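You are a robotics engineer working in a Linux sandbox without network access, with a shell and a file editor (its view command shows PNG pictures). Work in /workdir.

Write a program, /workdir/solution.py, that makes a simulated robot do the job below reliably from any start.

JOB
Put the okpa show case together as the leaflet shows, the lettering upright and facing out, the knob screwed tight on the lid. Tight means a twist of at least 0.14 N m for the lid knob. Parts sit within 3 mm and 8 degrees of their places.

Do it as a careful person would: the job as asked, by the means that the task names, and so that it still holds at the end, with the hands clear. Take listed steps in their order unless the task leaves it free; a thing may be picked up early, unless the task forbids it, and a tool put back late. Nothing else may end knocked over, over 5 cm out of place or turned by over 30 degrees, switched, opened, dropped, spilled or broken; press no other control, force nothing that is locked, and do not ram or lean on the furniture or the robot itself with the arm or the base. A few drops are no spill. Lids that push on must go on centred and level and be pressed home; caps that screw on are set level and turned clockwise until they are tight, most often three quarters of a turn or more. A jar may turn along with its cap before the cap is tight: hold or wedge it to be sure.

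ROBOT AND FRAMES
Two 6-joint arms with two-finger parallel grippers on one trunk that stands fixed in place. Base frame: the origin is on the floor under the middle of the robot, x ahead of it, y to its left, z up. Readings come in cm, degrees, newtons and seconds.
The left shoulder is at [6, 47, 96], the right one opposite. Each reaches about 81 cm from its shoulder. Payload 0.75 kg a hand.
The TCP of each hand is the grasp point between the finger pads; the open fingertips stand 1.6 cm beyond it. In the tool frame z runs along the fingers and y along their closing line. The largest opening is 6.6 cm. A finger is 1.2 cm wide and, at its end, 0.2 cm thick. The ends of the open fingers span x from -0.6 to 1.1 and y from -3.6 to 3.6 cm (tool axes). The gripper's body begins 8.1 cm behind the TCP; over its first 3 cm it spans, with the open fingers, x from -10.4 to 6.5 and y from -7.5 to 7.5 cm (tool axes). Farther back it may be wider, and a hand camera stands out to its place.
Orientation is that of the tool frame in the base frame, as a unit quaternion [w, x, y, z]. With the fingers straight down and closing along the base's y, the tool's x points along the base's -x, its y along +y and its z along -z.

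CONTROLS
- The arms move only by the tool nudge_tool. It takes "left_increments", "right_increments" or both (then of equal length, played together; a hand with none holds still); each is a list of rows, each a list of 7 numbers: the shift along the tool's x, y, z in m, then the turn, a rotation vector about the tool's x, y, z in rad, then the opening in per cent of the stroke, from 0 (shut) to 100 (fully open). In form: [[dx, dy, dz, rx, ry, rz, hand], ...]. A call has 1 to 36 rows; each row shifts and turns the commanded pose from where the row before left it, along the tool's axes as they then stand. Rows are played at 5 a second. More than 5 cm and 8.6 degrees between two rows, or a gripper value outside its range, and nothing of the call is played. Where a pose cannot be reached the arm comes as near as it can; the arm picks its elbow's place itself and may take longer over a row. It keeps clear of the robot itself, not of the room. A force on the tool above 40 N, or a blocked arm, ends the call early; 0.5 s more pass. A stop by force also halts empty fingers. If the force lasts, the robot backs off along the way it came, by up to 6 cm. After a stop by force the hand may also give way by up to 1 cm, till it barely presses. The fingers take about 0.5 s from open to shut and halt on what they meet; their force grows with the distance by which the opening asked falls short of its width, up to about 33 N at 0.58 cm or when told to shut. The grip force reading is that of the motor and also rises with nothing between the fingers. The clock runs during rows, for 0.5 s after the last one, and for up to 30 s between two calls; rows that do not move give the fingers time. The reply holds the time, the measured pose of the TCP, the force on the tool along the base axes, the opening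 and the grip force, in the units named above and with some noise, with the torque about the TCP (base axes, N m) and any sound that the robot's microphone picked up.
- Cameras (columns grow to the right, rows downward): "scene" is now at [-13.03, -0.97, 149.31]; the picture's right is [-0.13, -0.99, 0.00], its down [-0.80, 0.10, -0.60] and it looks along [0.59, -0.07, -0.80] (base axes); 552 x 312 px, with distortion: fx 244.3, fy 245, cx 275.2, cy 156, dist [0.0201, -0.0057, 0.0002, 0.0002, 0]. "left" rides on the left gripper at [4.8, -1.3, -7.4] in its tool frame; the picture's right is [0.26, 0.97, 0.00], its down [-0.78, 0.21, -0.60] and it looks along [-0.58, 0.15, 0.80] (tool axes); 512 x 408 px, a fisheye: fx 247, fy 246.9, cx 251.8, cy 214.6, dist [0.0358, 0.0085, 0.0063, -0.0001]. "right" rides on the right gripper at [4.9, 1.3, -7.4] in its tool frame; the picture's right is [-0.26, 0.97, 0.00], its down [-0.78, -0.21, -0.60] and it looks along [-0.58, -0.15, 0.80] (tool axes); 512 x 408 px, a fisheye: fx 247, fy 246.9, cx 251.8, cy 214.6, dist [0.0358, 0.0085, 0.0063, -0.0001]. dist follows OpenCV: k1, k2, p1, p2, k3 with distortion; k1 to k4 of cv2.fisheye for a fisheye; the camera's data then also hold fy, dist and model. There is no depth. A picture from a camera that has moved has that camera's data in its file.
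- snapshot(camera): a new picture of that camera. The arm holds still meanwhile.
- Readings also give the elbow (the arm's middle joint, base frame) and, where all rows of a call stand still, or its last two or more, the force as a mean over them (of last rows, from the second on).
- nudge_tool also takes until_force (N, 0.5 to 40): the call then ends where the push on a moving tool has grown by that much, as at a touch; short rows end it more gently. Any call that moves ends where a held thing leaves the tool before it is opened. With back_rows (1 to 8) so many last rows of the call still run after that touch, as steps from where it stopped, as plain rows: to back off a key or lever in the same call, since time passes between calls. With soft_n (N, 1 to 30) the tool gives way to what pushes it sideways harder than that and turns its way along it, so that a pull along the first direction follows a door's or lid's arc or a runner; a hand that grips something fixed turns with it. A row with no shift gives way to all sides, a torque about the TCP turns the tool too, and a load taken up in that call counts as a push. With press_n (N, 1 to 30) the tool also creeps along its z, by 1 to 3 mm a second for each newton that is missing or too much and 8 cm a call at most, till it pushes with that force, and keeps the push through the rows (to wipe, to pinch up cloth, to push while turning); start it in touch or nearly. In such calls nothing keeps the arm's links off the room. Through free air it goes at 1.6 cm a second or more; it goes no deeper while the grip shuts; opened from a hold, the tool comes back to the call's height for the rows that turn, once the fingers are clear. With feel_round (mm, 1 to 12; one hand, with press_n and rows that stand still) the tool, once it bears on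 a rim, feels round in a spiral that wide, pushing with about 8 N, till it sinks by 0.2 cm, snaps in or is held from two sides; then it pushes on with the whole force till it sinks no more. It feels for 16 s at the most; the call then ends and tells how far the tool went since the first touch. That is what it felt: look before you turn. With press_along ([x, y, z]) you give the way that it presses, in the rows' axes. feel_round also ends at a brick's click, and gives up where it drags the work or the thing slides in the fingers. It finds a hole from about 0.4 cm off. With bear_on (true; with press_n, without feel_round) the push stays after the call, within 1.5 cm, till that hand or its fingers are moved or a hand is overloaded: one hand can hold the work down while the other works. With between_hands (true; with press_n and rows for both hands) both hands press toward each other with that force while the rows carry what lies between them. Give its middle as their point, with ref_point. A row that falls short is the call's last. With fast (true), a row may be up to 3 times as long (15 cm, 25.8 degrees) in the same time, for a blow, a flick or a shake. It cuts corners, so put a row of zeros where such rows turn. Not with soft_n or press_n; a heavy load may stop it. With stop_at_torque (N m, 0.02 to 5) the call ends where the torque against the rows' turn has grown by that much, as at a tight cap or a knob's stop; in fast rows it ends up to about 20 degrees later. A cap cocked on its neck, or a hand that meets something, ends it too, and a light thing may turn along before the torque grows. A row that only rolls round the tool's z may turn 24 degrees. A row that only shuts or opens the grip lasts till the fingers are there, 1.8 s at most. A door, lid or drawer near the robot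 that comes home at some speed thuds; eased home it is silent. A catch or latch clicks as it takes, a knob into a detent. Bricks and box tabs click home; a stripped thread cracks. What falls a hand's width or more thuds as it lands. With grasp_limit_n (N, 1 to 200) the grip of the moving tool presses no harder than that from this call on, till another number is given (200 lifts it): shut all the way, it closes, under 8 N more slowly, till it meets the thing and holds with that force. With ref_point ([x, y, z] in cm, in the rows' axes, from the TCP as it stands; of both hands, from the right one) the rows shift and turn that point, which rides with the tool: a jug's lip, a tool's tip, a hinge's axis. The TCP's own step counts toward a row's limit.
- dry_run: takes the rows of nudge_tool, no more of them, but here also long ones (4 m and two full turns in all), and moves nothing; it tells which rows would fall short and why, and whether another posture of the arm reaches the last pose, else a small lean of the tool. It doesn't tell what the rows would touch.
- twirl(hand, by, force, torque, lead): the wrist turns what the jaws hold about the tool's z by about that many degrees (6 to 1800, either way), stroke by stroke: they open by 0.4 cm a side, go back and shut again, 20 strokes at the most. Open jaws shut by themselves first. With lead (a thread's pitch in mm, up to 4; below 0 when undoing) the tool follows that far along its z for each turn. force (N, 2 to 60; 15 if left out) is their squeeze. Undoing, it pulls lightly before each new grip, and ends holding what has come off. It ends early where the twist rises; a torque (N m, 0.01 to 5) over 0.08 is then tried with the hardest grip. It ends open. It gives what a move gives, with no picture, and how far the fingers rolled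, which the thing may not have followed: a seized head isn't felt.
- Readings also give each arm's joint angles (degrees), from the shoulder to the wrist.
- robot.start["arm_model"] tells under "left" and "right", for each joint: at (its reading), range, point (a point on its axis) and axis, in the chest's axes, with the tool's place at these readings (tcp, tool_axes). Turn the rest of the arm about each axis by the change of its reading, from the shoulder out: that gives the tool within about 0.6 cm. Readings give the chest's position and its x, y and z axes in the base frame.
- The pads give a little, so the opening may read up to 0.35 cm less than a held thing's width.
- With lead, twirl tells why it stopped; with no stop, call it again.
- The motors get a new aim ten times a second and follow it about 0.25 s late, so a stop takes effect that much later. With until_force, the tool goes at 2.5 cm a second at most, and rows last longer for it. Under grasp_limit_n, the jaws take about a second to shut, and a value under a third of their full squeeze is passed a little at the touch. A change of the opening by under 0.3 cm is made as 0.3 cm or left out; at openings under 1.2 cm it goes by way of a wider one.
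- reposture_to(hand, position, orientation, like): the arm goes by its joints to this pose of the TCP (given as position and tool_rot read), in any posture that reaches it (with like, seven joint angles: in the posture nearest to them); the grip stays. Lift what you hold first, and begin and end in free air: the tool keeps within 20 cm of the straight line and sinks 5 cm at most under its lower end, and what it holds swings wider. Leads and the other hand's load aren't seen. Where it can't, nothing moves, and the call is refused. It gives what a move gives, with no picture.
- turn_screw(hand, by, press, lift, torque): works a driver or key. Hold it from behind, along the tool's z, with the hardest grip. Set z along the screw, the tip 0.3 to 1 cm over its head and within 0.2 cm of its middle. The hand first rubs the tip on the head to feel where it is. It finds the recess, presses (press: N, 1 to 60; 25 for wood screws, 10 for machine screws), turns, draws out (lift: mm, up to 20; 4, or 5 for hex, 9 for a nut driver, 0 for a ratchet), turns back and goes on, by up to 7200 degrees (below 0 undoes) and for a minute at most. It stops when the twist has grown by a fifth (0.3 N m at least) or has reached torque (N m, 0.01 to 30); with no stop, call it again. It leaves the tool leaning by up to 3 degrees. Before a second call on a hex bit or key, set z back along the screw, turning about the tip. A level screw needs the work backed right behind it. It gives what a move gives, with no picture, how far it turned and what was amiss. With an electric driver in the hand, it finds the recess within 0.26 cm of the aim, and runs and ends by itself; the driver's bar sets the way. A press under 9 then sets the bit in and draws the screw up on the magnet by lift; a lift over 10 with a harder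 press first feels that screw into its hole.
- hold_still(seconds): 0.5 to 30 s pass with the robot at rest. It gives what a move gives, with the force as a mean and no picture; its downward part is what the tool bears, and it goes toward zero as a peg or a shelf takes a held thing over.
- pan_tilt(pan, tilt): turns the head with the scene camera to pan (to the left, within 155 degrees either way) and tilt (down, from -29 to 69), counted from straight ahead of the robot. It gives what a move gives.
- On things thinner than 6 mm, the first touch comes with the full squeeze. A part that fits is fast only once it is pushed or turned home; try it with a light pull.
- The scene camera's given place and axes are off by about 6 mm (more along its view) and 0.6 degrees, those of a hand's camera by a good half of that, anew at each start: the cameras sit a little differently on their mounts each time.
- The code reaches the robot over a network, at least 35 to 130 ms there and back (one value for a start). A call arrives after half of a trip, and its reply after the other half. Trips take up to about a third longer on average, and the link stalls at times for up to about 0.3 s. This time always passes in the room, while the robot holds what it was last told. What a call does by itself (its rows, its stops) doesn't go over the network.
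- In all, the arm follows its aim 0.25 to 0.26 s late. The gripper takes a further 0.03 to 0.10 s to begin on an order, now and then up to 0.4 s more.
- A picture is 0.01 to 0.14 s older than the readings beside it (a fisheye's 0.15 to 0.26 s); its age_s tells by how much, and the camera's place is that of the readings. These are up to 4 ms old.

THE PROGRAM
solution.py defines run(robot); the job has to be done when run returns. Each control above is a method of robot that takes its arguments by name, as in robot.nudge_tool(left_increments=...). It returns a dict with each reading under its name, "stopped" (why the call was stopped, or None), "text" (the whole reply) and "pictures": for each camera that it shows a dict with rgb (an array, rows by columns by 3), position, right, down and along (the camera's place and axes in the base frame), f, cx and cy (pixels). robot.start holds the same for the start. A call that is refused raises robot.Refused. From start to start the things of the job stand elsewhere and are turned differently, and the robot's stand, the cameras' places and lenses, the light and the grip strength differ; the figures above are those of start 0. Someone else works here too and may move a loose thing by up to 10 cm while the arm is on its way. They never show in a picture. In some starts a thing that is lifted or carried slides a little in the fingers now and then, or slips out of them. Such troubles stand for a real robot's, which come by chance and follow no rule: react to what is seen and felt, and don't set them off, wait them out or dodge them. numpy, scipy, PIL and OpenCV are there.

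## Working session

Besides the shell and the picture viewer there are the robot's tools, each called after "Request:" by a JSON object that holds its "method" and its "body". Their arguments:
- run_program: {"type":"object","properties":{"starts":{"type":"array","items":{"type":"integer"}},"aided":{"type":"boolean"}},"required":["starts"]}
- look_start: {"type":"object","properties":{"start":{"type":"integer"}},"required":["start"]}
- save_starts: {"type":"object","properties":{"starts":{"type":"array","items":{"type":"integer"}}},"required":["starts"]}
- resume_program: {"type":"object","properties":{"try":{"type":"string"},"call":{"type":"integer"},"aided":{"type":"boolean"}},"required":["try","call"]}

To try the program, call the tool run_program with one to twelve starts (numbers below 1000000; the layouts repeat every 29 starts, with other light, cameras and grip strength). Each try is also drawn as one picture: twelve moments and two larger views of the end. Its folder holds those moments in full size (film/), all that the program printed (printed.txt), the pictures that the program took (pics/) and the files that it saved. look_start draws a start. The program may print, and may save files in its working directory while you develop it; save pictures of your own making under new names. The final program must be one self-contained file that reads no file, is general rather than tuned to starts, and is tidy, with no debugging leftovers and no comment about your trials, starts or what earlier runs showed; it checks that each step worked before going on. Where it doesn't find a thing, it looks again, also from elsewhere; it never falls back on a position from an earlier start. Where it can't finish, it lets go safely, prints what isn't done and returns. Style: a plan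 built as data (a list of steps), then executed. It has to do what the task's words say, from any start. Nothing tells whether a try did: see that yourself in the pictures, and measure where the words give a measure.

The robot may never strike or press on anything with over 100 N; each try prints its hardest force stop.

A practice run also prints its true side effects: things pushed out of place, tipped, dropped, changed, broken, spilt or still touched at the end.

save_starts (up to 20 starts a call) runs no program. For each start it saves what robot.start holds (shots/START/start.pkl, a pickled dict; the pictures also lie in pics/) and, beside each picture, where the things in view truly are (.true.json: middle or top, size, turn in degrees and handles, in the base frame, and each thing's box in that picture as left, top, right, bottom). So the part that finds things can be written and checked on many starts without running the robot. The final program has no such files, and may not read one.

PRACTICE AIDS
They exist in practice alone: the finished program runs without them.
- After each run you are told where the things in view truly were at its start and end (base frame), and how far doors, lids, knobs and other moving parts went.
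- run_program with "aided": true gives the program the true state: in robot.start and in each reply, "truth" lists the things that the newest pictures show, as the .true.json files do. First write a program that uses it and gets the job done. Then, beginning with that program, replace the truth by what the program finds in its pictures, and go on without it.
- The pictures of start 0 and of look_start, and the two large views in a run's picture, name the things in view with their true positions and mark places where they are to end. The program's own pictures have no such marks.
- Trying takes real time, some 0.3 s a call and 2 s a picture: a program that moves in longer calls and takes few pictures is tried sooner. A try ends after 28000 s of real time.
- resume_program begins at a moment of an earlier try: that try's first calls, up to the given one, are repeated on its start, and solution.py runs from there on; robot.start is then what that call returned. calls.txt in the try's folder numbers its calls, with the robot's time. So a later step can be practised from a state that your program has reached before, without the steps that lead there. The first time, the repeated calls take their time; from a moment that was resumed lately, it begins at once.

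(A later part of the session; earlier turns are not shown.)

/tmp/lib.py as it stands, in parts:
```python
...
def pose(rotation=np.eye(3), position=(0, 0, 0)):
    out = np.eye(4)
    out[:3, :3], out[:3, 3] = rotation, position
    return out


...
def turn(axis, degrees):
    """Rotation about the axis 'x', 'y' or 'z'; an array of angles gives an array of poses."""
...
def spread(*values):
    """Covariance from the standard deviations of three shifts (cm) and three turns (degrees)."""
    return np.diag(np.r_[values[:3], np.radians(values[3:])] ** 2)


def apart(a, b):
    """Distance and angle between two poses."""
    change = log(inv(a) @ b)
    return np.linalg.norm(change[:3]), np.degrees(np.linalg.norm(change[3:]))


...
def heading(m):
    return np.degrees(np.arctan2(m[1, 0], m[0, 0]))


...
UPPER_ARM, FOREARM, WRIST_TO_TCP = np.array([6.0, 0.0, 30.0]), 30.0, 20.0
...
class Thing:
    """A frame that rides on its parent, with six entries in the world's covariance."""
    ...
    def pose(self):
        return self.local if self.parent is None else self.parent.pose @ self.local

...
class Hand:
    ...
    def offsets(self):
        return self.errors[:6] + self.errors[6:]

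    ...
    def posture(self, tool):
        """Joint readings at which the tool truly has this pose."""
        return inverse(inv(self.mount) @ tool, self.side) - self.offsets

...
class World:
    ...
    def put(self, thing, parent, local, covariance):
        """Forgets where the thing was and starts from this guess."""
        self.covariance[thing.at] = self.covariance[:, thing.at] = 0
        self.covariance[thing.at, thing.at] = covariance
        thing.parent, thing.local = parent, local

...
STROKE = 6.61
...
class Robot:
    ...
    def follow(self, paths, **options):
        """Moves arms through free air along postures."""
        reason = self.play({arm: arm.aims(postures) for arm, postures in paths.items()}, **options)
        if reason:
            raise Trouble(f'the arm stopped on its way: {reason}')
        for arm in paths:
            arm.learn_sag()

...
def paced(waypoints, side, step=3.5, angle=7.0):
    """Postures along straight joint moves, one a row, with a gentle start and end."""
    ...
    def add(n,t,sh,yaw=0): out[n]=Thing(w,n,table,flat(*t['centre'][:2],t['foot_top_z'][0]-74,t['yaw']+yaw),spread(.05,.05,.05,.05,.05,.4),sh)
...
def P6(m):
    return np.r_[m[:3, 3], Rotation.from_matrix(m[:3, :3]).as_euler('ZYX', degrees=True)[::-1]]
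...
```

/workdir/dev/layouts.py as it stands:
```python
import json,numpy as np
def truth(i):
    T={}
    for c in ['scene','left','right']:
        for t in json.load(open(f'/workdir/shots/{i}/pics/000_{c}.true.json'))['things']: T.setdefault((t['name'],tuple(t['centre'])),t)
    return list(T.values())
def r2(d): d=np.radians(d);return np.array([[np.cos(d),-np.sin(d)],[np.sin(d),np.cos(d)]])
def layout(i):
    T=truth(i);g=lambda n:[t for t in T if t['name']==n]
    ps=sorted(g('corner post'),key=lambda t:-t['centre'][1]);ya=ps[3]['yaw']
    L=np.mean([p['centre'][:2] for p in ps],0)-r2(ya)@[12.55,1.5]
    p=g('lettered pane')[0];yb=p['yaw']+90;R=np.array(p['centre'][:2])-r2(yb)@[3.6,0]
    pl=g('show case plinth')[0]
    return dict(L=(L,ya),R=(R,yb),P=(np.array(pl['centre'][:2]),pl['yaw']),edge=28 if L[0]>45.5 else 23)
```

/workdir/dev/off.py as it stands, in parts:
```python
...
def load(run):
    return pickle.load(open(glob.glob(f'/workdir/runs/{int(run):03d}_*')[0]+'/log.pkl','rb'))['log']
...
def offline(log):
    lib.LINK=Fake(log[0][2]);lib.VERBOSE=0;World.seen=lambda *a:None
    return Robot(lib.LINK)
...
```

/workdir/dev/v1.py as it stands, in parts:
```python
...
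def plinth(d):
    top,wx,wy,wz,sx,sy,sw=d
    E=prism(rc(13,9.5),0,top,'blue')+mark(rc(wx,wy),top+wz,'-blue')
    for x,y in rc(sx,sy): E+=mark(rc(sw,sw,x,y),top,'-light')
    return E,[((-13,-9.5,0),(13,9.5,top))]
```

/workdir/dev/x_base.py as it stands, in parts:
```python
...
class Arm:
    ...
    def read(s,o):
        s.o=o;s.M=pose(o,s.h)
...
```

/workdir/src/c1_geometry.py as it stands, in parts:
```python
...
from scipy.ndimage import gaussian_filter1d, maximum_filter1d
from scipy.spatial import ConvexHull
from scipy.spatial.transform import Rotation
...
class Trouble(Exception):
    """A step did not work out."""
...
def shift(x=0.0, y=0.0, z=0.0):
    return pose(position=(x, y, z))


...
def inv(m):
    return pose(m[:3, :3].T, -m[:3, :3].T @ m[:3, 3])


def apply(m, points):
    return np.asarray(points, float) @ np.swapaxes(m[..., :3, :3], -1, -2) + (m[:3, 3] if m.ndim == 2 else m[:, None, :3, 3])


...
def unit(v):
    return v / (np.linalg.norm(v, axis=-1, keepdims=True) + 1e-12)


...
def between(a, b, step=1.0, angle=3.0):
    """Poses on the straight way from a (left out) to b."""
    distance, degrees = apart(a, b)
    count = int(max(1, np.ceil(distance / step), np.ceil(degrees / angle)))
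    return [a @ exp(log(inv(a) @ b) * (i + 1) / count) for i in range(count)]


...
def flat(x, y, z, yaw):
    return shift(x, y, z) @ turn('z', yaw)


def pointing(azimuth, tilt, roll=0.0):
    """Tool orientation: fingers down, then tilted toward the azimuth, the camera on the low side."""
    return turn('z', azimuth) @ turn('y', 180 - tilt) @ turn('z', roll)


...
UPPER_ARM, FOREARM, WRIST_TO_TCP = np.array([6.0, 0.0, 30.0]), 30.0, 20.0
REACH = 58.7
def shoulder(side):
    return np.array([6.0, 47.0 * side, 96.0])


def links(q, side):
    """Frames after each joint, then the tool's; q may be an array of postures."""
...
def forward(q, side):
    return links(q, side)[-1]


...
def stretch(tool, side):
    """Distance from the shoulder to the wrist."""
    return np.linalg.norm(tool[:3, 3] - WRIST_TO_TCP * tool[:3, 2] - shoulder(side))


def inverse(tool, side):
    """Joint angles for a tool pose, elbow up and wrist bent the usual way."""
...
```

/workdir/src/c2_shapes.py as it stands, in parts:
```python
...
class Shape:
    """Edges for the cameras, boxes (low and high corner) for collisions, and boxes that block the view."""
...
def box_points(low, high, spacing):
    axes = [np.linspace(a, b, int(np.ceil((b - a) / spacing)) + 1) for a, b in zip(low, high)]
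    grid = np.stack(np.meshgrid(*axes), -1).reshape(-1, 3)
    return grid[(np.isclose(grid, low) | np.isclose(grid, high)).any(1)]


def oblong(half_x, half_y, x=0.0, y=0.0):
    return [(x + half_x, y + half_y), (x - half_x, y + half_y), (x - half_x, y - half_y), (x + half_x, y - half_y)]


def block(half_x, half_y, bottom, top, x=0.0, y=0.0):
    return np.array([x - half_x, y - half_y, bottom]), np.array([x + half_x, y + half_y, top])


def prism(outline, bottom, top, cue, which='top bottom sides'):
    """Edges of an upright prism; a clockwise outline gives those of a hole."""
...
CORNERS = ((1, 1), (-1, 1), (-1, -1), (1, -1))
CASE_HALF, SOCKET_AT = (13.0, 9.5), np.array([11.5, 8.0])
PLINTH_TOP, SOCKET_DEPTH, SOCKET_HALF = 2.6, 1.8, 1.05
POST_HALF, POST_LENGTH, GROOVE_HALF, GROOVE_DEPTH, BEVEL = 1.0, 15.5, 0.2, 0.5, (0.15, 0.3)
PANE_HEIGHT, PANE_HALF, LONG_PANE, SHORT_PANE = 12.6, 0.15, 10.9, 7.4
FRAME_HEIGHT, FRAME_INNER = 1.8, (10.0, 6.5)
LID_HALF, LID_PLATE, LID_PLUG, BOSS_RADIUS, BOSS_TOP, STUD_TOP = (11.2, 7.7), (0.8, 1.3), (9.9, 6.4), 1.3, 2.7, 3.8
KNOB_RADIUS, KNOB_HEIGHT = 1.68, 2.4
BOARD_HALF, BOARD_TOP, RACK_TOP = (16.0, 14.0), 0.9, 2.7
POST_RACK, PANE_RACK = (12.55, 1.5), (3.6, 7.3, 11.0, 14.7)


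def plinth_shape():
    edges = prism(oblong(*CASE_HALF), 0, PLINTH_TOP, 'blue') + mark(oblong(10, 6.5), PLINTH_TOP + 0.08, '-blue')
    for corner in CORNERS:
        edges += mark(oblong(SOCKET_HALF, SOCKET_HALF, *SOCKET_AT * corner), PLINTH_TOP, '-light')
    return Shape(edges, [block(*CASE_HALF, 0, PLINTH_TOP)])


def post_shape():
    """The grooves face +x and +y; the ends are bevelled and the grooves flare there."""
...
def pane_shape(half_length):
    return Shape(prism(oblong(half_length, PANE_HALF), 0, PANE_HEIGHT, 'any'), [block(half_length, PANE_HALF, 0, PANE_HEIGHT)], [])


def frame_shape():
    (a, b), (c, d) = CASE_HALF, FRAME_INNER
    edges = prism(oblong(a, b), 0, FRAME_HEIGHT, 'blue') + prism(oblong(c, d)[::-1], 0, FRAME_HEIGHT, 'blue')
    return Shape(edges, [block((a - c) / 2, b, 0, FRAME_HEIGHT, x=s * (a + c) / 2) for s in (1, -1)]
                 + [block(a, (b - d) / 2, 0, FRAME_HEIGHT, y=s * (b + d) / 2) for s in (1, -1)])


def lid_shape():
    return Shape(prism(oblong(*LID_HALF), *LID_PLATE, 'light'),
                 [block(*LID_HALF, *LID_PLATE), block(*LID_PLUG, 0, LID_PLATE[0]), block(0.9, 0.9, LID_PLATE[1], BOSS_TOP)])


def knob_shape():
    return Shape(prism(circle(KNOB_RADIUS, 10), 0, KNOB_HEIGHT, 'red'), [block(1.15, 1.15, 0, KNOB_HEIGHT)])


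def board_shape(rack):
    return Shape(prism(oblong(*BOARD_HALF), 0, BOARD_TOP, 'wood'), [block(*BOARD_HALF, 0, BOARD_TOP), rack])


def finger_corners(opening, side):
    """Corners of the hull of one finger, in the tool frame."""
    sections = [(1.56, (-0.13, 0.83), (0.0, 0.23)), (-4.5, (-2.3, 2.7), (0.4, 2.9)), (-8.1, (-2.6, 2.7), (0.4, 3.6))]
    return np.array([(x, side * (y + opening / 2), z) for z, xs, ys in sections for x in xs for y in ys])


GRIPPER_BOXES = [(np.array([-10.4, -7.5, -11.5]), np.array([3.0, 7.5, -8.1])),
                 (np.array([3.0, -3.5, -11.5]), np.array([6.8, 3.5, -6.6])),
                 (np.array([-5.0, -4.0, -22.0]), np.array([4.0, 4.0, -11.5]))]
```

View /workdir/pics/a.png

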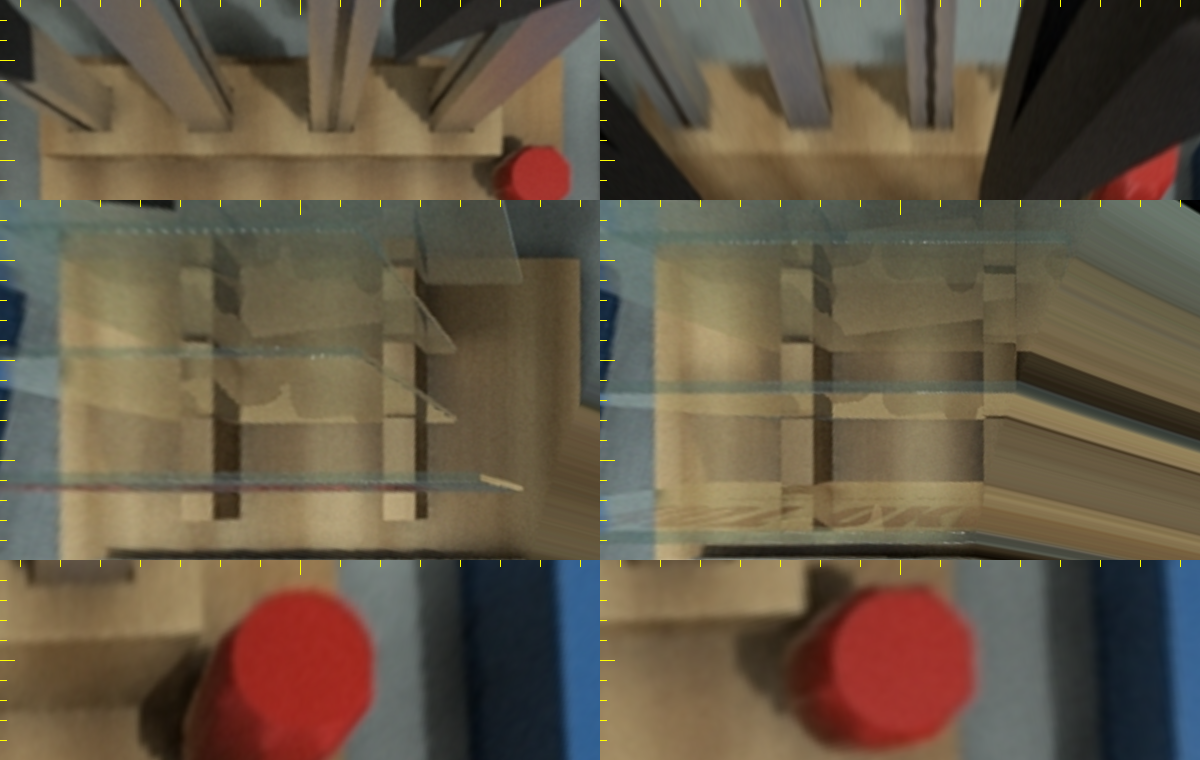

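```bash
cd /workdir; python3 - <<'E'
s=open('src/c2_shapes.py').read()
a=s.index("def board_shape");b=s.index("def finger_corners")
s=s[:a]+'''def board_shape(rack):
    return Shape(prism(oblong(*BOARD_HALF), 0, BOARD_TOP, 'wood'), [block(*BOARD_HALF, 0, BOARD_TOP), *rack])


def leaflet_shape():
    return Shape([], [block(1, LEAFLET[0] / 2, 0, LEAFLET[1], x=1)], [])


'''+s[b:]
s=s.replace('''POST_RACK, PANE_RACK = (12.55, 1.5), (3.6, 7.3, 11.0, 14.7)
''','''POST_RACK = [block(2.3, 11.5, BOARD_TOP, RACK_TOP, 12.55, 1.5)]
POST_STANDS = [flat(12.55, y, BOARD_TOP, yaw) for y, yaw in ((-7.5, 0), (-1.5, 180), (4.5, -90), (10.5, 90))]
PANE_RACK = [block(7.15, 0.8, BOARD_TOP, 3.0, 9.15, y) for y in (5, -5)]
PANE_STANDS = [flat(x, 0, BOARD_TOP, -90) for x in (3.6, 7.3, 11.0, 14.7)]
LEAFLET, LEAFLET_LEAN = (42.0, 31.0), 38.0
''')
s=s.replace("KNOB_RADIUS, KNOB_HEIGHT = 1.68, 2.4","KNOB_RADIUS, KNOB_HEIGHT = 1.68, 2.4")
open('src/c2_shapes.py','w').write(s)
E
cat > src/c6_planning.py <<'E'
# ---------------------------------------------------------------------------------------- planning

PLATFORM = block(25, 70, 0, 84, x=-5.5)
TABLE = block(60, 150, -5, 0, x=75)
UPPER_ARM_BOX, FOREARM_BOX = block(5.5, 4.5, -12, 33, x=2.5), block(18, 3.5, -3.5, 3.5, x=15)
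BODY_POINTS = np.vstack([box_points(*box, 2.6) for box in GRIPPER_BOXES])
FOREARM_POINTS = np.linspace((0, 0, 0), (FOREARM, 0, 0), 8)


def hand_points(opening):
    """Points on the gripper, in the tool frame, and the room that each of them needs."""
    sections = np.array([finger_corners(opening, side) for side in (1, -1)]).reshape(2, 3, 4, 3)
    rings = np.concatenate([np.linspace(sections[:, 0], sections[:, 1], 7), sections[None, :, 2]])
    fingers = np.concatenate([rings, (rings[:, :, :2] + rings[:, :, 2:]) / 2], 2).reshape(-1, 3)
    return np.vstack([fingers, BODY_POINTS]), np.r_[np.interp(fingers[:, 2], (-4.5, 1.5), (0.5, 0.1)), np.full(len(BODY_POINTS), 0.9)]


def gripper_boxes(tool, opening):
    return [(tool, box) for box in GRIPPER_BOXES + [block(2.7, opening / 2 + 3, -8.1, -3), block(1.5, opening / 2 + 1.5, -3, 1.6)]]


def arm_boxes(arm, joints=None):
    frames = links((arm.joints if joints is None else joints) + arm.offsets, arm.side)
    return [(frames[1], UPPER_ARM_BOX), (frames[2], FOREARM_BOX)] + gripper_boxes(frames[-1], arm.opening)


def boxes_of(thing, at=None):
    return [(thing.pose if at is None else at, box) for box in thing.shape.boxes]


class Space:
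    """Boxes, each with its pose, to keep clear of."""

    def __init__(self, boxes):
        self.boxes = [(inv(at @ shift(*(low + high) / 2)), (high - low) / 2) for at, (low, high) in boxes]

    def distance(self, points, limit=8.0):
        """For each row of points, the distance of each point from the nearest box."""
        out = np.full(points.shape[:-1], limit)
        middle = points.mean(1)
        radius = np.linalg.norm(points - middle[:, None], axis=2).max(1)
        for back, half in self.boxes:
            rows = np.linalg.norm(np.maximum(np.abs(apply(back, middle)) - half, 0), axis=1) < radius + limit
            if rows.any():
                excess = np.abs(apply(back, points[rows])) - half
                out[rows] = np.minimum(out[rows], np.linalg.norm(np.maximum(excess, 0), axis=2) + np.minimum(excess.max(2), 0))
        return out

    def hand_room(self, tools, opening):
        points, need = hand_points(opening)
        return (self.distance(apply(np.array(tools), points)) - need).min(1)

    def room(self, arm, postures, opening, load=None):
        """Spare room round the arm, and round the points of its load, in each posture."""
        frames = links(np.array(postures) + arm.offsets, arm.side)
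        room = np.minimum(self.hand_room(frames[-1], opening), self.distance(apply(frames[2], FOREARM_POINTS), 14.0).min(1) - 5.5)
        return room if load is None else np.minimum(room, self.distance(apply(frames[-1], load)).min(1))


def strain(arm, postures):
    """A cost for each posture that is zero in comfort and infinite out of range."""
    q = np.atleast_2d(postures)
    elbow = np.minimum(q[:, 2], q[:, 2] + arm.offsets[2])
    margin = np.min([(elbow - 35) / 16, (150 - q[:, 2]) / 15, (q[:, 1] + 80) / 15, (66 - q[:, 1]) / 10, (q[:, 4] - 12) / 15,
                     (120 - q[:, 4]) / 15, (120 - np.abs(q[:, 3])) / 30, (168 - np.abs(q[:, 5])) / 15, (100 - np.abs(q[:, 0])) / 15], 0)
    return np.where(margin > 0, 1.5 * (1 - np.minimum(margin, 1)) ** 2, np.inf)


def route(arm, goal, space, opening, load=None):
    """Waypoints (postures) from where the arm is to a true tool pose, clear of everything."""
    ends = [inverse(arm.read, arm.side), arm.posture(goal)]
    end_places = forward(np.array(ends), arm.side)[:, :3, 3]
    end_rooms = space.room(arm, ends, opening, load)

    def clear(a, b):
        postures = np.linspace(a, b, int(np.abs(b - a).max() / 2.0) + 3)
        away = np.linalg.norm(forward(postures, arm.side)[:, None, :3, 3] - end_places, axis=2)
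        need = np.minimum(2.5, (np.minimum(0.8 * end_rooms, end_rooms - 0.15) + 0.15 * away).min(1))
        return (space.room(arm, postures, opening, load) >= need).all()

    def near(tool):
        inward = unit((shoulder(arm.side) - tool[:3, 3]) * [1, 1, 0])
        moves = [up * Z + back * way for up in (0, 5, 10, 17) for back in (0, 6, 13) for way in (inward, -X) if back or way is inward]
        vias = [arm.posture(shift(*move) @ tool) for move in moves[1:] if stretch(shift(*move) @ tool, arm.side) < REACH]
        return [via for via in vias if np.isfinite(strain(arm, via)[0])]

    if clear(*ends):
        return ends
    random = np.random.default_rng(1)
    loose = [ends[0] + (ends[1] - ends[0]) * random.uniform(0, 1, 6) + random.normal([0, -12, 5, 0, 0, 0], [14, 14, 16, 15, 18, 15])
             for _ in range(60)]
    nodes = np.array(ends + near(arm.pose) + near(goal) + [q for q in loose if np.isfinite(strain(arm, q)[0])])
    length = np.linalg.norm((nodes[:, None] - nodes) * [1, 1, 0.7, 0.3, 0.4, 0.2], axis=2) + 6
    blocked = np.r_[False, False, space.room(arm, nodes[2:], opening, load) < np.minimum(1.5, end_rooms.min())]
    length[blocked], length[:, blocked], length[0, 1], checked = np.inf, np.inf, np.inf, set()
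    for _ in range(400):
        previous = dijkstra(length, indices=0, return_predecessors=True)[1]
        if previous[1] < 0:
            break
        path = [1]
        while path[0] != 0:
            path.insert(0, previous[path[0]])
        for leg in zip(path, path[1:]):
            if leg not in checked and not clear(*nodes[list(leg)]):
                length[leg] = np.inf
                break
            checked.add(leg)
        else:
            return list(nodes[path])
    raise Trouble(f'no clear way for the {arm.name} arm')


@dataclass
class Kind:
    """How parts of one kind are held: grasps (tool pose in the part's frame, cost), and sizes."""
    shape: Shape
    grasps: list
    width: float
    opening: float
    stand_depth: float
    seat_depth: float
    drops: tuple = (0.0,)


def make_kind(shape, grasps, width, opening, *more):
    space = Space([(np.eye(4), box) for box in shape.boxes])
    rooms = space.hand_room([grasp for grasp, _ in grasps], width + 1.3)
    return Kind(shape, [grasp for grasp, room in zip(grasps, rooms) if room > 0], width, opening, *more)


def slants(azimuths, tilts):
    """Tool orientations and their costs; the camera sees the work best from the low side."""
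    return [(pointing(azimuth, tilt, roll), (tilt / 40) ** 2 + 0.3 * bool(roll))
            for azimuth in azimuths for tilt in tilts for roll in (0, 180) if tilt or not roll]


def post_kind():
    grasps = [(shift(z=height) @ slant, cost + extra) for height, extra in ((13.5, 0.1), (11.0, 0), (8.0, 0.2))
              for slant, cost in slants((0, 90, 180, 270), range(0, 71, 10))]
    return make_kind(post_shape(), grasps, 2 * POST_HALF, 3.8, RACK_TOP - BOARD_TOP, SOCKET_DEPTH)


def pane_kind(half_length):
    grasps = [(shift(x, 0, PANE_HEIGHT - 1.3) @ slant, cost + (x / 5) ** 2) for x in (0, 1.5, -1.5, 3, -3, 4.5, -4.5)
              for slant, cost in slants((0, 180), range(0, 61, 10))]
    return make_kind(pane_shape(half_length), grasps, 2 * PANE_HALF, 2.2, 2.1, POST_LENGTH - SOCKET_DEPTH, (0.0, 1.0, 2.0, 3.0))


def frame_kind():
    bars = [(shift(x, side * SOCKET_AT[1]), (0, 180), (x / 6) ** 2) for side in (1, -1) for x in (0, 3, -3, 6, -6)]
    bars += [(shift(side * SOCKET_AT[0], y), (90, 270), 0.8 + (y / 5) ** 2) for side in (1, -1) for y in (0, 3, -3)]
    grasps = [(at @ shift(z=0.55) @ slant @ shift(-0.35, 0, -1.56), 2 * cost + extra) for at, azimuths, extra in bars
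              for slant, cost in slants(azimuths, range(0, 41, 10))]
    return make_kind(frame_shape(), grasps, CASE_HALF[0] - FRAME_INNER[0], 5.2, 0.5, 1.1)


def lid_kind():
    grasps = [(shift(z=LID_PLATE[1] + 0.25 + 0.008 * tilt) @ slant @ shift(-0.35, 0, -1.56 + 0.012 * tilt), cost)
              for tilt in range(0, 51, 10) for slant, cost in slants(range(0, 360, 15), [tilt])]
    return make_kind(lid_shape(), grasps, 2 * BOSS_RADIUS, 4.8, 0.5, LID_PLATE[0])


def knob_kind():
    grasps = [(shift(z=KNOB_HEIGHT - 0.45 - 0.012 * tilt) @ slant, cost) for tilt in range(0, 51, 10)
              for slant, cost in slants(range(0, 360, 18), [tilt])]
    return make_kind(knob_shape(), grasps, 2 * KNOB_RADIUS - 0.1, 5.4, 0.5, STUD_TOP - BOSS_TOP)


@dataclass
class Hold:
    """A way for one arm to have a part in hand where it rests: let go this far above, and leave by this move."""
    arm: Arm
    grasp: np.ndarray
    cost: float
    exit: np.ndarray
    drop: float = 0.0


EXITS = [shift(z=-7), shift(3.5, 0, -4), shift(-3.5, 0, -4), shift(z=-4.5), shift(4, 0, -1), shift(-4, 0, -1)]


def hold(arm, kind, grasp, rest, rise, space, drops=(0.0,)):
    """The hold with this grasp on a part that rests at this pose and has to rise so far, or None."""
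    raised = shift(z=rise) @ rest @ grasp
    if stretch(raised, arm.side) > REACH + 0.5:
        return None
    itself = Space([(rest, box) for box in kind.shape.boxes])
    for drop in drops:
        tool = shift(z=drop) @ rest @ grasp
        postures = [arm.posture(shift(z=height) @ rest @ grasp) for height in np.linspace(drop, rise, 4)]
        cost = strain(arm, postures).max()
        if not np.isfinite(cost) or np.ptp(postures, axis=0).max() > 60:
            return None
        room = space.room(arm, postures, kind.opening).min()
        for way in EXITS if room > 0 else ():
            out = [arm.posture(tool @ way), arm.posture(between(tool, tool @ way, 2.5)[0])]
            if (np.isfinite(strain(arm, out)).all() and np.abs(out[0] - postures[0]).max() < 45
                    and space.room(arm, out, kind.opening).min() > 0 and itself.hand_room([tool @ way], kind.width)[0] > 1.2):
                return Hold(arm, grasp, cost + 0.35 * drop + 0.6 * max(0.0, 1 - room), way, drop)
    return None


def meeting(kind, giver, taker, space):
    """A pose in the air at which one arm can hand a part to the other, and the taker's way in, or None."""
    if Space(gripper_boxes(giver.grasp, kind.width + 2)).hand_room([taker.grasp, taker.grasp @ EXITS[0]], kind.width + 2).min() < 0.8:
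        return None
    options = []
    for x, y, yaw in itertools.product((30, 37, 44), (-9, 0, 9), range(0, 360, 20)):
        at = flat(x, y, 93.5, yaw)
        if max(stretch(at @ h.grasp, h.arm.side) for h in (giver, taker)) < REACH - 1:
            postures = [[h.arm.posture(at @ h.grasp @ way) for way in (np.eye(4), EXITS[0])] for h in (giver, taker)]
            cost = sum(strain(h.arm, q).max() + abs(q[0][3]) / 200 for h, q in zip((giver, taker), postures))
            if np.isfinite(cost):
                options.append((cost, at, postures))
    for cost, at, (giving, taking) in sorted(options, key=lambda option: option[0])[:5]:
        if min(space.room(giver.arm, giving, kind.opening).min(), space.room(taker.arm, taking, kind.opening).min(),
               Space(arm_boxes(giver.arm, giving[0])[:2]).room(taker.arm, taking, kind.opening).min()) > 2:
            return at
    return None


E
sed -i 's/^from scipy.spatial import ConvexHull/from scipy.sparse.csgraph import dijkstra\nfrom scipy.spatial import ConvexHull/' src/c1_geometry.py
cat > dev/b7.py <<'E'
import sys,time;sys.path.insert(0,'/workdir/dev')
from off import *
from layouts import truth,layout
K=dict(post=post_kind(),short=pane_kind(SHORT_PANE),long=pane_kind(LONG_PANE),frame=frame_kind(),lid=lid_kind(),knob=knob_kind())
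print({k:len(v.grasps) for k,v in K.items()})
s=pickle.load(open('shots/0/start.pkl','rb'));r=offline([(0,0,s)]);L=r.left
t=time.time();sp=Space([(shift(z=74),TABLE)]);n=0
for g,c in K['post'].grasps: n+=hold(L,K['post'],g,flat(55,30,74.9,0),2.5,sp) is not None
print(n,time.time()-t)
for k in('frame','lid','knob'):
    for g,c in K[k].grasps[:1]+K[k].grasps[-1:]: print(k,P6(g),c,apply(g,hand_points(3)[0])[:,2].min())
E
python3 dev/b7.py
```

```text
{'post': 152, 'short': 164, 'long': 136, 'frame': 252, 'lid': 72, 'knob': 220}
85 0.19683122634887695
frame [  0.35   8.     2.11 180.     0.   180.  ] 0.0 0.5500000000000003
frame [ -11.5    -1.92    1.73 -180.    -30.    -90.  ] 2.8850000000000002 0.31000000000000005
lid [  0.35   0.     3.11 180.     0.   180.  ] 0.0 1.5500000000000003
lid [ -0.57   0.15   2.99 180.   -10.   -15.  ] 0.3625 1.4284719443584082
knob [  0.     0.     1.95 180.     0.   180.  ] 0.0 0.3899999999999999
knob [  0.     0.     1.35 180.   -50.   -18.  ] 1.8625 -1.4102825699764034
```

```bash
cd /workdir; python3 - <<'E'
s=open('src/c6_planning.py').read()
a=s.index("def frame_kind");b=s.index("@dataclass\nclass Hold")
s=s[:a]+'''def down_to(height, slant, aside=0.0):
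    """A grasp on an upright axis with the fingertips just across it and their lowest point at this height."""
    sine = np.linalg.norm(slant[:2, 2])
    tool = slant @ shift(-max(aside, 0.6 * sine), 0, sine - 1.56)
    return shift(z=height - apply(tool, finger_corners(0, 1)[:4])[:, 2].min()) @ tool


def frame_kind():
    bars = [(shift(x, side * SOCKET_AT[1]), (0, 180), (x / 6) ** 2) for side in (1, -1) for x in (0, 3, -3, 6, -6)]
    bars += [(shift(side * SOCKET_AT[0], y), (90, 270), 0.8 + (y / 5) ** 2) for side in (1, -1) for y in (0, 3, -3)]
    grasps = [(at @ down_to(0.3, slant, 0.3), 2 * cost + extra) for at, azimuths, extra in bars
              for slant, cost in slants(azimuths, range(0, 41, 10))]
    return make_kind(frame_shape(), grasps, CASE_HALF[0] - FRAME_INNER[0], 5.2, 0.5, FRAME_SOCKET)


def lid_kind():
    grasps = [(down_to(LID_PLATE[1] + 0.25, slant, 0.25), cost) for slant, cost in slants(range(0, 360, 15), range(0, 51, 10))]
    return make_kind(lid_shape(), grasps, 2 * BOSS_RADIUS, 4.8, 0.5, LID_PLATE[0])


def knob_kind():
    grasps = [(down_to(0.45, slant), cost) for slant, cost in slants(range(0, 360, 18), range(0, 51, 10))]
    return make_kind(knob_shape(), grasps, 2 * KNOB_RADIUS - 0.1, 5.4, 0.5, STUD_TOP - BOSS_TOP)


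'''+s[b:]
s+='''POST_SEATS = [flat(*SOCKET_AT * corner, PLINTH_TOP - SOCKET_DEPTH, 180 + 90 * i) for i, corner in enumerate(CORNERS)]
SHORT_SEATS = [flat(side * SOCKET_AT[0], 0, PLINTH_TOP, side * 90) for side in (1, -1)]
LONG_SEATS = [flat(0, side * SOCKET_AT[1], PLINTH_TOP, 90 + side * 90) for side in (1, -1)]
FRAME_SEAT = shift(z=PLINTH_TOP - SOCKET_DEPTH + POST_LENGTH - FRAME_SOCKET)
LID_SEAT = shift(z=FRAME_HEIGHT - LID_PLATE[0])
KNOB_SEAT = shift(z=BOSS_TOP)
HALF_TURN, HOVER, RELAY_COST = turn('z', 180), 1.5, 2.5


def upright(grasps):
    return [(grasp, cost) for grasp, cost in grasps if grasp[2, 2] < -0.999]


def reach_cost(side, grasps, places):
    """For each place (an array of poses) a rough cost of having a part in hand there, from the wrist's reach alone."""
    wrists = apply(places, [grasp[:3, 3] - WRIST_TO_TCP * grasp[:3, 2] for grasp, _ in grasps])
    beyond = np.maximum(np.linalg.norm(wrists - shoulder(side), axis=2) - 55, 0)
    return (np.array([cost for _, cost in grasps]) + (beyond / 3) ** 2 + 4 * np.maximum(beyond - 3.3, 0)).min(1)


def work_place(plinth, boards, jobs):
    """Where on the table the plinth is best reached for all jobs: (grasps, raised seat, the side that fetches, relay cost)."""
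    front = min(apply(board.pose, np.c_[oblong(*BOARD_HALF), np.zeros(4)])[:, 0].min() for board in boards) - 1.5
    here = plinth.pose
    places = np.array([flat(x, y, here[2, 3], heading(here) + yaw) for x in front + np.arange(9.5, 22, 1.0)
                       for y in np.arange(-26, 26, 1.0) for yaw in range(-28, 29, 4)])
    corners = apply(places, np.c_[oblong(*CASE_HALF), np.zeros(4)])
    spare = corners[..., 0].min(1) - front
    for board, side in zip(boards, (1, -1)):
        spare = np.minimum(spare, (-side * apply(inv(board.pose), corners)[..., 1]).min(1) - BOARD_HALF[1] - 0.9)
    usable = spare >= min(0, spare.max())
    places = places[usable]
    cost = 0.01 * np.linalg.norm(places[:, :3, 3] - here[:3, 3], axis=1)
    for grasps, seat, side, relay in jobs:
        cost += np.minimum(reach_cost(side, grasps, places @ seat), reach_cost(-side, grasps, places @ seat) + relay)
    return places[cost.argmin()]


'''
open('src/c6_planning.py','w').write(s)
s=open('src/c2_shapes.py').read()
s=s.replace("FRAME_HEIGHT, FRAME_INNER = 1.8, (10.0, 6.5)","FRAME_HEIGHT, FRAME_INNER, FRAME_SOCKET = 1.8, (10.0, 6.5), 1.1")
open('src/c2_shapes.py','w').write(s)
E
cat > src/c8_job.py <<'E'
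# ------------------------------------------------------------------------------------------ the job

class Part(Thing):
    def __init__(self, world, name, parent, local, covariance, kind):
        super().__init__(world, name, parent, local, covariance, kind.shape)
        self.kind, self.seat = kind, None


@dataclass
class Transfer:
    """How a part gets to its seat: directly, or by way of a pose at which it changes hands or grasps."""
    part: Part
    seat: np.ndarray
    pick: Hold
    place: Hold
    cost: float
    relay: np.ndarray | None = None


RESTING = spread(0.6, 0.6, 0.02, 0.03, 0.03, 3)


class Workshop(Robot):
    """The robot with what it knows of the table, and its ways of moving about there."""

    def __init__(self, link):
        super().__init__(link)
        world = self.world
        self.table = Thing(world, 'table', None, shift(z=74), spread(0.001, 0.001, 0.4, 0.05, 0.05, 0.001), Shape([], [TABLE], []))
        self.plinth = Thing(world, 'plinth', self.table, np.eye(4), RESTING, plinth_shape())
        self.leaflet = Thing(world, 'leaflet', self.table, np.eye(4), RESTING, leaflet_shape())
        self.boards = [Thing(world, name, self.table, np.eye(4), RESTING, board_shape(rack))
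                       for name, rack in (('post board', POST_RACK), ('pane board', PANE_RACK))]
        post, short, long = post_kind(), pane_kind(SHORT_PANE), pane_kind(LONG_PANE)
        self.posts = [Part(world, 'post', self.boards[0], stand, spread(0.05, 0.05, 0.02, 0.3, 0.3, 1), post) for stand in POST_STANDS]
        self.lettered, *self.short_panes, self.plain = self.panes = [
            Part(world, name, self.boards[1], stand, spread(0.15, 0.05, 0.02, 0.5, 0.05, 0.3), kind) for name, kind, stand
            in zip(('lettered pane', 'short pane', 'short pane', 'plain pane'), (long, short, short, long), PANE_STANDS)]
        self.frame, self.lid, self.knob = [Part(world, name, self.table, np.eye(4), RESTING, kind) for name, kind
                                           in (('top frame', frame_kind()), ('lid', lid_kind()), ('knob', knob_kind()))]
        self.parts = self.posts + self.panes + [self.frame, self.lid, self.knob]

    def other(self, arm):
        return self.left if arm is self.right else self.right

    def space(self, without=(), arm=None):
        """Everything that stands about, and the given arm with what it holds."""
        things = [self.table, self.plinth, self.leaflet, *self.boards, *self.parts]
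        boxes = [box for thing in things if thing not in without and not isinstance(thing.parent, Arm) for box in boxes_of(thing)]
        beside = [(board.pose, block(22, 22, 0, 13, 21, 38.5 * side)) for board, side in zip(self.boards, (1, -1))]
        if arm is not None:
            boxes += arm_boxes(arm) + (boxes_of(arm.held) if arm.held and arm.held not in without else [])
        return Space(boxes + beside + [(np.eye(4), PLATFORM)])

    def home(self, arm):
        return shift(30, 40 * arm.side, 106) @ pointing(-25 * arm.side, 10)

    def travel(self, arm, goal, without=()):
        """Goes to a true tool pose by a clear way; the other arm steps aside if it has to."""
        other, load = self.other(arm), None if arm.held is None else apply(arm.held.local, arm.held.shape.points(2.0))
        opening = arm.opening if arm.held else max(arm.opening, arm.grip * STROKE / 100)
        if other.held is None and Space(arm_boxes(other)).room(arm, [arm.posture(goal)], opening, load)[0] < 4:
            self.park(other)
        try:
            waypoints = route(arm, goal, self.space(without, other), opening, load)
        except Trouble:
            if other.held or apart(other.pose, self.home(other))[0] < 5:
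                raise
            self.park(other)
            waypoints = route(arm, goal, self.space(without, other), opening, load)
        self.follow({arm: [q for leg in zip(waypoints, waypoints[1:]) for q in paced(leg, arm.side, 2.5 if arm.held else 3.5)]})

    def park(self, arm):
        waypoints = route(arm, self.home(arm), self.space(arm=self.other(arm)), arm.opening)
        self.follow({arm: [q for leg in zip(waypoints, waypoints[1:]) for q in paced(leg, arm.side)]})

    def holds(self, part, rest, rise, space, drops=(0.0,), grasps=None):
        """All holds on a part at a resting pose, by arm and grasp."""
        found = {(arm, i): hold(arm, part.kind, grasp, rest, rise, space, drops)
                 for arm in self.arms for i, (grasp, _) in enumerate(part.kind.grasps) if grasps is None or grasps(grasp)}
        return {key: h for key, h in found.items() if h is not None}

    def transfers(self, part, base, seats):
        """The best way to bring a part to one of its seats, given in the frame of the base."""
        kind, space = part.kind, self.space([part])
        costs = [cost for _, cost in kind.grasps]
        picks = self.holds(part, part.pose, kind.stand_depth + 1, space)
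        places = [(seat, key, place) for seat in seats
                  for key, place in self.holds(part, base.pose @ seat, kind.seat_depth + HOVER, space, kind.drops).items()]
        options = [Transfer(part, seat, picks[key], place, costs[key[1]] + picks[key].cost + place.cost)
                   for seat, key, place in places if key in picks]
        best = min(options, key=lambda option: option.cost, default=None)
        relays = [Transfer(part, seat, pick, place, RELAY_COST + 0.6 * costs[i] + pick.cost + costs[key[1]] + place.cost)
                  for (arm, i), pick in picks.items() for seat, key, place in places if arm is not key[0]]
        for option in sorted(relays, key=lambda option: option.cost)[:4000]:
            if best is not None and best.cost < option.cost:
                break
            option.relay = meeting(kind, option.pick, option.place, space)
            if option.relay is not None:
                return option
        return best

    def goal_for_plinth(self):
        def raised(seat, kind):
            return shift(z=kind.seat_depth + HOVER) @ seat

        lid_seat = FRAME_SEAT @ LID_SEAT
        jobs = [(post.kind.grasps, raised(seat, post.kind), 1, RELAY_COST) for post, seat in zip(self.posts, POST_SEATS)]
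        jobs += [(pane.kind.grasps, raised(seat, pane.kind), -1, RELAY_COST)
                 for pane, seat in zip(self.short_panes + [self.plain, self.lettered], SHORT_SEATS + LONG_SEATS)]
        jobs += [(self.frame.kind.grasps, raised(FRAME_SEAT, self.frame.kind), 1, np.inf),
                 ([(grasp, 2 * cost) for grasp, cost in self.lid.kind.grasps], raised(lid_seat, self.lid.kind), -1, np.inf),
                 (upright(self.knob.kind.grasps)[:1], raised(lid_seat @ KNOB_SEAT, self.knob.kind), 1, 0.7)]
        return work_place(self.plinth, self.boards, jobs + 2 * jobs[-1:])


E
cat >> dev/common.py <<'E'
def r2(d): d=np.radians(d);return np.array([[np.cos(d),-np.sin(d)],[np.sin(d),np.cos(d)]])
def aided_init(j,T,tight=False):
    g=lambda n:[t for t in T if t['name']==n];w=j.world;cov=spread(.1,.1,.02,.03,.03,.6)
    ps=sorted(g('corner post'),key=lambda t:t['centre'][1]);ya=ps[0]['yaw']
    L=np.mean([p['centre'][:2] for p in ps],0)-r2(ya)@[12.55,1.5];w.put(j.boards[0],j.table,flat(*L,0,ya),cov)
    p=g('lettered pane')[0];yb=p['yaw']+90;R=np.array(p['centre'][:2])-r2(yb)@[3.6,0];w.put(j.boards[1],j.table,flat(*R,0,yb),cov)
    for n,x in(('show case plinth',j.plinth),('top frame',j.frame),('show case lid',j.lid),('lid knob',j.knob)):
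        t=g(n)[0];w.put(x,j.table,flat(*t['centre'][:2],t['foot_top_z'][0]-74,t['yaw']),cov)
    w.put(j.leaflet,j.table,flat((L[0]+R[0])/2+21,(L[1]+R[1])/2,0,0)@turn('y',LEAFLET_LEAN),cov)
def describe(t):
    if t is None: return 'NONE'
    def gs(h):
        g=h.grasp;return '%s tilt %.0f%s at %s c%.1f%s'%(h.arm.name[0],np.degrees(np.arccos(-g[2,2].clip(-1,1))),'^' if g[2,0]>.01 else '',np.round(g[:3,3],1),h.cost,' drop %.0f'%h.drop if h.drop else '')
    return '%-13s cost %.1f seat %s | '%(t.part.name,t.cost,np.round(t.seat[:2,3],1))+gs(t.pick)+(' c%.1f d%.0f'%(t.place.cost,t.place.drop) if t.relay is None else ' => '+gs(t.place)+' via %s'%np.round(P6(t.relay)[[0,1,5]]))
E
cat > dev/b8.py <<'E'
import sys,time;sys.path.insert(0,'/workdir/dev')
from off import *
from layouts import truth
for i in map(int,sys.argv[1:]):
    t0=time.time();s=pickle.load(open(f'shots/{i}/start.pkl','rb'));offline([(0,0,s)]);j=Workshop(lib.LINK);aided_init(j,truth(i));w=j.world
    g=j.goal_for_plinth();print('==',i,P6(j.plinth.pose)[[0,1,5]],'->',P6(g)[[0,1,5]]);j.plinth.local=inv(j.table.pose)@g
    def do(opts,base):
        t=min([o for o in opts if o],key=lambda o:o.cost,default=None);print('  ',describe(t))
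        if t: t.part.parent=base;t.part.local=t.seat;t.part.seat=t.seat
        return t
    far=lambda seats,side:sorted(seats,key=lambda s:-np.linalg.norm((g@s)[:3,3]-shoulder(side)))
    for seat in far(POST_SEATS,1): do([j.transfers(p,j.plinth,[seat]) for p in j.posts if p.seat is None],j.plinth)
    for p,seat in zip(j.short_panes,far(SHORT_SEATS,-1)): do([j.transfers(p,j.plinth,[seat,seat@HALF_TURN])],j.plinth)
    a=j.transfers(j.lettered,j.plinth,LONG_SEATS);o=[s for s in LONG_SEATS if a is None or s is not a.seat][0]
    do([j.transfers(j.plain,j.plinth,[o,o@HALF_TURN])],j.plinth)
    if a: do([j.transfers(j.lettered,j.plinth,[a.seat])],j.plinth)
    else: print('NONE')
    do([j.transfers(j.frame,j.plinth,[FRAME_SEAT,FRAME_SEAT@HALF_TURN])],j.plinth);j.frame.parent=j.plinth;j.frame.local=FRAME_SEAT
    do([j.transfers(j.lid,j.frame,[LID_SEAT,LID_SEAT@HALF_TURN])],j.frame);j.lid.parent=j.frame;j.lid.local=LID_SEAT
    sp=j.space([j.knob]);up=lambda g:g[2,2]<-.999
    for nm,H in(('screw',j.holds(j.knob,j.lid.pose@KNOB_SEAT,2.6,sp,grasps=up)),('pick up',j.holds(j.knob,j.knob.pose,1.5,sp,grasps=up)),('pick',j.holds(j.knob,j.knob.pose,1.5,sp))):
        print('   knob',nm,{a.name:round(min([h.cost+j.knob.kind.grasps[k[1]][1] for k,h in H.items() if k[0] is a],default=99),1) for a in j.arms},end='')
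    print('  t %.0f'%(time.time()-t0))
E
export OMP_NUM_THREADS=1 OPENBLAS_NUM_THREADS=1; python3 dev/b8.py 0 2 5 12
```

```text
== 0 [ 51.9   1.2 -93. ] -> [ 39.54   4.   -93.  ]
   post          cost 2.9 seat [11.5  8. ] | l tilt 50 at [ 0.   0.  13.5] c0.9 c0.3 d0
   post          cost 0.4 seat [11.5 -8. ] | l tilt 20 at [ 0.  0. 11.] c0.0 c0.2 d0
   post          cost 0.0 seat [-11.5   8. ] | l tilt 0 at [ 0.  0. 11.] c0.0 c0.0 d0
   post          cost 0.1 seat [-11.5  -8. ] | l tilt 10 at [ 0.  0. 11.] c0.0 c0.0 d0
   NONE
   short pane    cost 0.3 seat [11.5  0. ] | r tilt 10 at [ 0.   0.  11.3] c0.3 c0.0 d0
   plain pane    cost 4.6 seat [0. 8.] | r tilt 50 at [-1.5  0.  11.3] c1.1 c1.8 d3
   lettered pane cost 0.8 seat [ 0. -8.] | r tilt 20 at [ 0.   0.  11.3] c0.5 c0.0 d0
   top frame     cost 0.5 seat [0. 0.] | l tilt 0 at [-0.3 -8.   1.9] c0.5 c0.0 d0
   lid           cost 0.3 seat [0. 0.] | r tilt 20 at [-0.2  0.1  3.3] c0.0 c0.0 d0
   knob screw {'left': np.float64(0.6), 'right': 99}   knob pick up {'left': np.float64(0.6), 'right': 99}   knob pick {'left': np.float64(0.6), 'right': 99}  t 25
== 2 [37.9  4.2 85. ] -> [35.5  5.  89. ]
   post          cost 1.1 seat [-11.5  -8. ] | l tilt 40 at [ 0.   0.  13.5] c0.0 c0.0 d0
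   post          cost 0.1 seat [-11.5   8. ] | l tilt 10 at [ 0.  0. 11.] c0.0 c0.1 d0
   post          cost 0.0 seat [11.5 -8. ] | l tilt 0 at [ 0.  0. 11.] c0.0 c0.0 d0
   post          cost 0.0 seat [11.5  8. ] | l tilt 0 at [ 0.  0. 11.] c0.0 c0.0 d0
   NONE
   short pane    cost 0.2 seat [-11.5   0. ] | r tilt 0 at [ 0.   0.  11.3] c0.2 c0.0 d0
   plain pane    cost 2.2 seat [ 0. -8.] | r tilt 30 at [ 4.5  0.  11.3] c0.0 c0.9 d1
   lettered pane cost 0.7 seat [0. 8.] | r tilt 10 at [ 3.   0.  11.3] c0.3 c0.0 d0
   top frame     cost 0.5 seat [0. 0.] | l tilt 0 at [0.3 8.  1.9] c0.5 c0.0 d0
   lid           cost 0.2 seat [0. 0.] | r tilt 20 at [-0.2  0.   3.3] c0.0 c0.0 d0
   knob screw {'left': np.float64(0.0), 'right': 99}   knob pick up {'left': np.float64(0.4), 'right': 99}   knob pick {'left': np.float64(0.4), 'right': 99}  t 27
== 5 [ 44.5  -0.8 -16. ] -> [41.7  5.   0. ]
   post          cost 3.2 seat [11.5 -8. ] | l tilt 50 at [ 0.  0. 11.] c0.7 c0.9 d0
   post          cost 0.1 seat [11.5  8. ] | l tilt 10 at [ 0.  0. 11.] c0.0 c0.0 d0
   post          cost 0.0 seat [-11.5  -8. ] | l tilt 0 at [ 0.  0. 11.] c0.0 c0.0 d0
   post          cost 0.1 seat [-11.5   8. ] | l tilt 10 at [ 0.  0. 11.] c0.0 c0.0 d0
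   short pane    cost 6.0 seat [11.5  0. ] | r tilt 20^ at [ 3.   0.  11.3] c0.4 => l tilt 40 at [-4.5  0.  11.3] c0.7 via [ 37.  -9. -60.]
   short pane    cost 0.8 seat [-11.5   0. ] | r tilt 20 at [ 1.5  0.  11.3] c0.5 c0.0 d0
   plain pane    cost 4.5 seat [0. 8.] | r tilt 40 at [ 4.5  0.  11.3] c0.0 => l tilt 20^ at [-3.   0.  11.3] c0.0 via [  37.    9. -120.]
   lettered pane cost 0.7 seat [ 0. -8.] | r tilt 30 at [ 1.5  0.  11.3] c0.0 c0.0 d0
   top frame     cost 0.5 seat [0. 0.] | l tilt 0 at [-0.3  8.   1.9] c0.5 c0.0 d0
   lid           cost 0.6 seat [0. 0.] | r tilt 30 at [-0.2 -0.1  3.3] c0.0 c0.0 d0
   knob screw {'left': np.float64(1.3), 'right': 99}   knob pick up {'left': np.float64(0.4), 'right': 99}   knob pick {'left': np.float64(0.4), 'right': 99}  t 25
== 12 [ 41.9 -12.6 -98. ] -> [ 33.47  -9.   -90.  ]
   post          cost 5.2 seat [11.5  8. ] | l tilt 70 at [0. 0. 8.] c0.4 => r tilt 20 at [ 0.   0.  13.5] c0.0 via [  30.   -9. -120.]
   post          cost 1.9 seat [11.5 -8. ] | l tilt 50 at [ 0.   0.  13.5] c0.2 c0.0 d0
   post          cost 0.2 seat [-11.5   8. ] | l tilt 10 at [ 0.   0.  13.5] c0.0 c0.0 d0
   post          cost 0.0 seat [-11.5  -8. ] | l tilt 0 at [ 0.  0. 11.] c0.0 c0.0 d0
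   short pane    cost 1.6 seat [-11.5   0. ] | r tilt 30^ at [-1.5  0.  11.3] c0.6 c0.1 d0
   short pane    cost 0.2 seat [11.5  0. ] | r tilt 0 at [ 0.   0.  11.3] c0.2 c0.0 d0
   plain pane    cost 0.1 seat [0. 8.] | r tilt 10 at [ 0.   0.  11.3] c0.0 c0.0 d0
   lettered pane cost 0.0 seat [ 0. -8.] | r tilt 0 at [ 0.   0.  11.3] c0.0 c0.0 d0
   top frame     cost 0.9 seat [0. 0.] | l tilt 10 at [2.9 8.  2. ] c0.5 c0.0 d0
   lid           cost 0.0 seat [0. 0.] | r tilt 0 at [0.2 0.  3.1] c0.0 c0.0 d0
   knob screw {'left': 99, 'right': np.float64(0.0)}   knob pick up {'left': 99, 'right': 99}   knob pick {'left': np.float64(0.7), 'right': 99}  t 36
```

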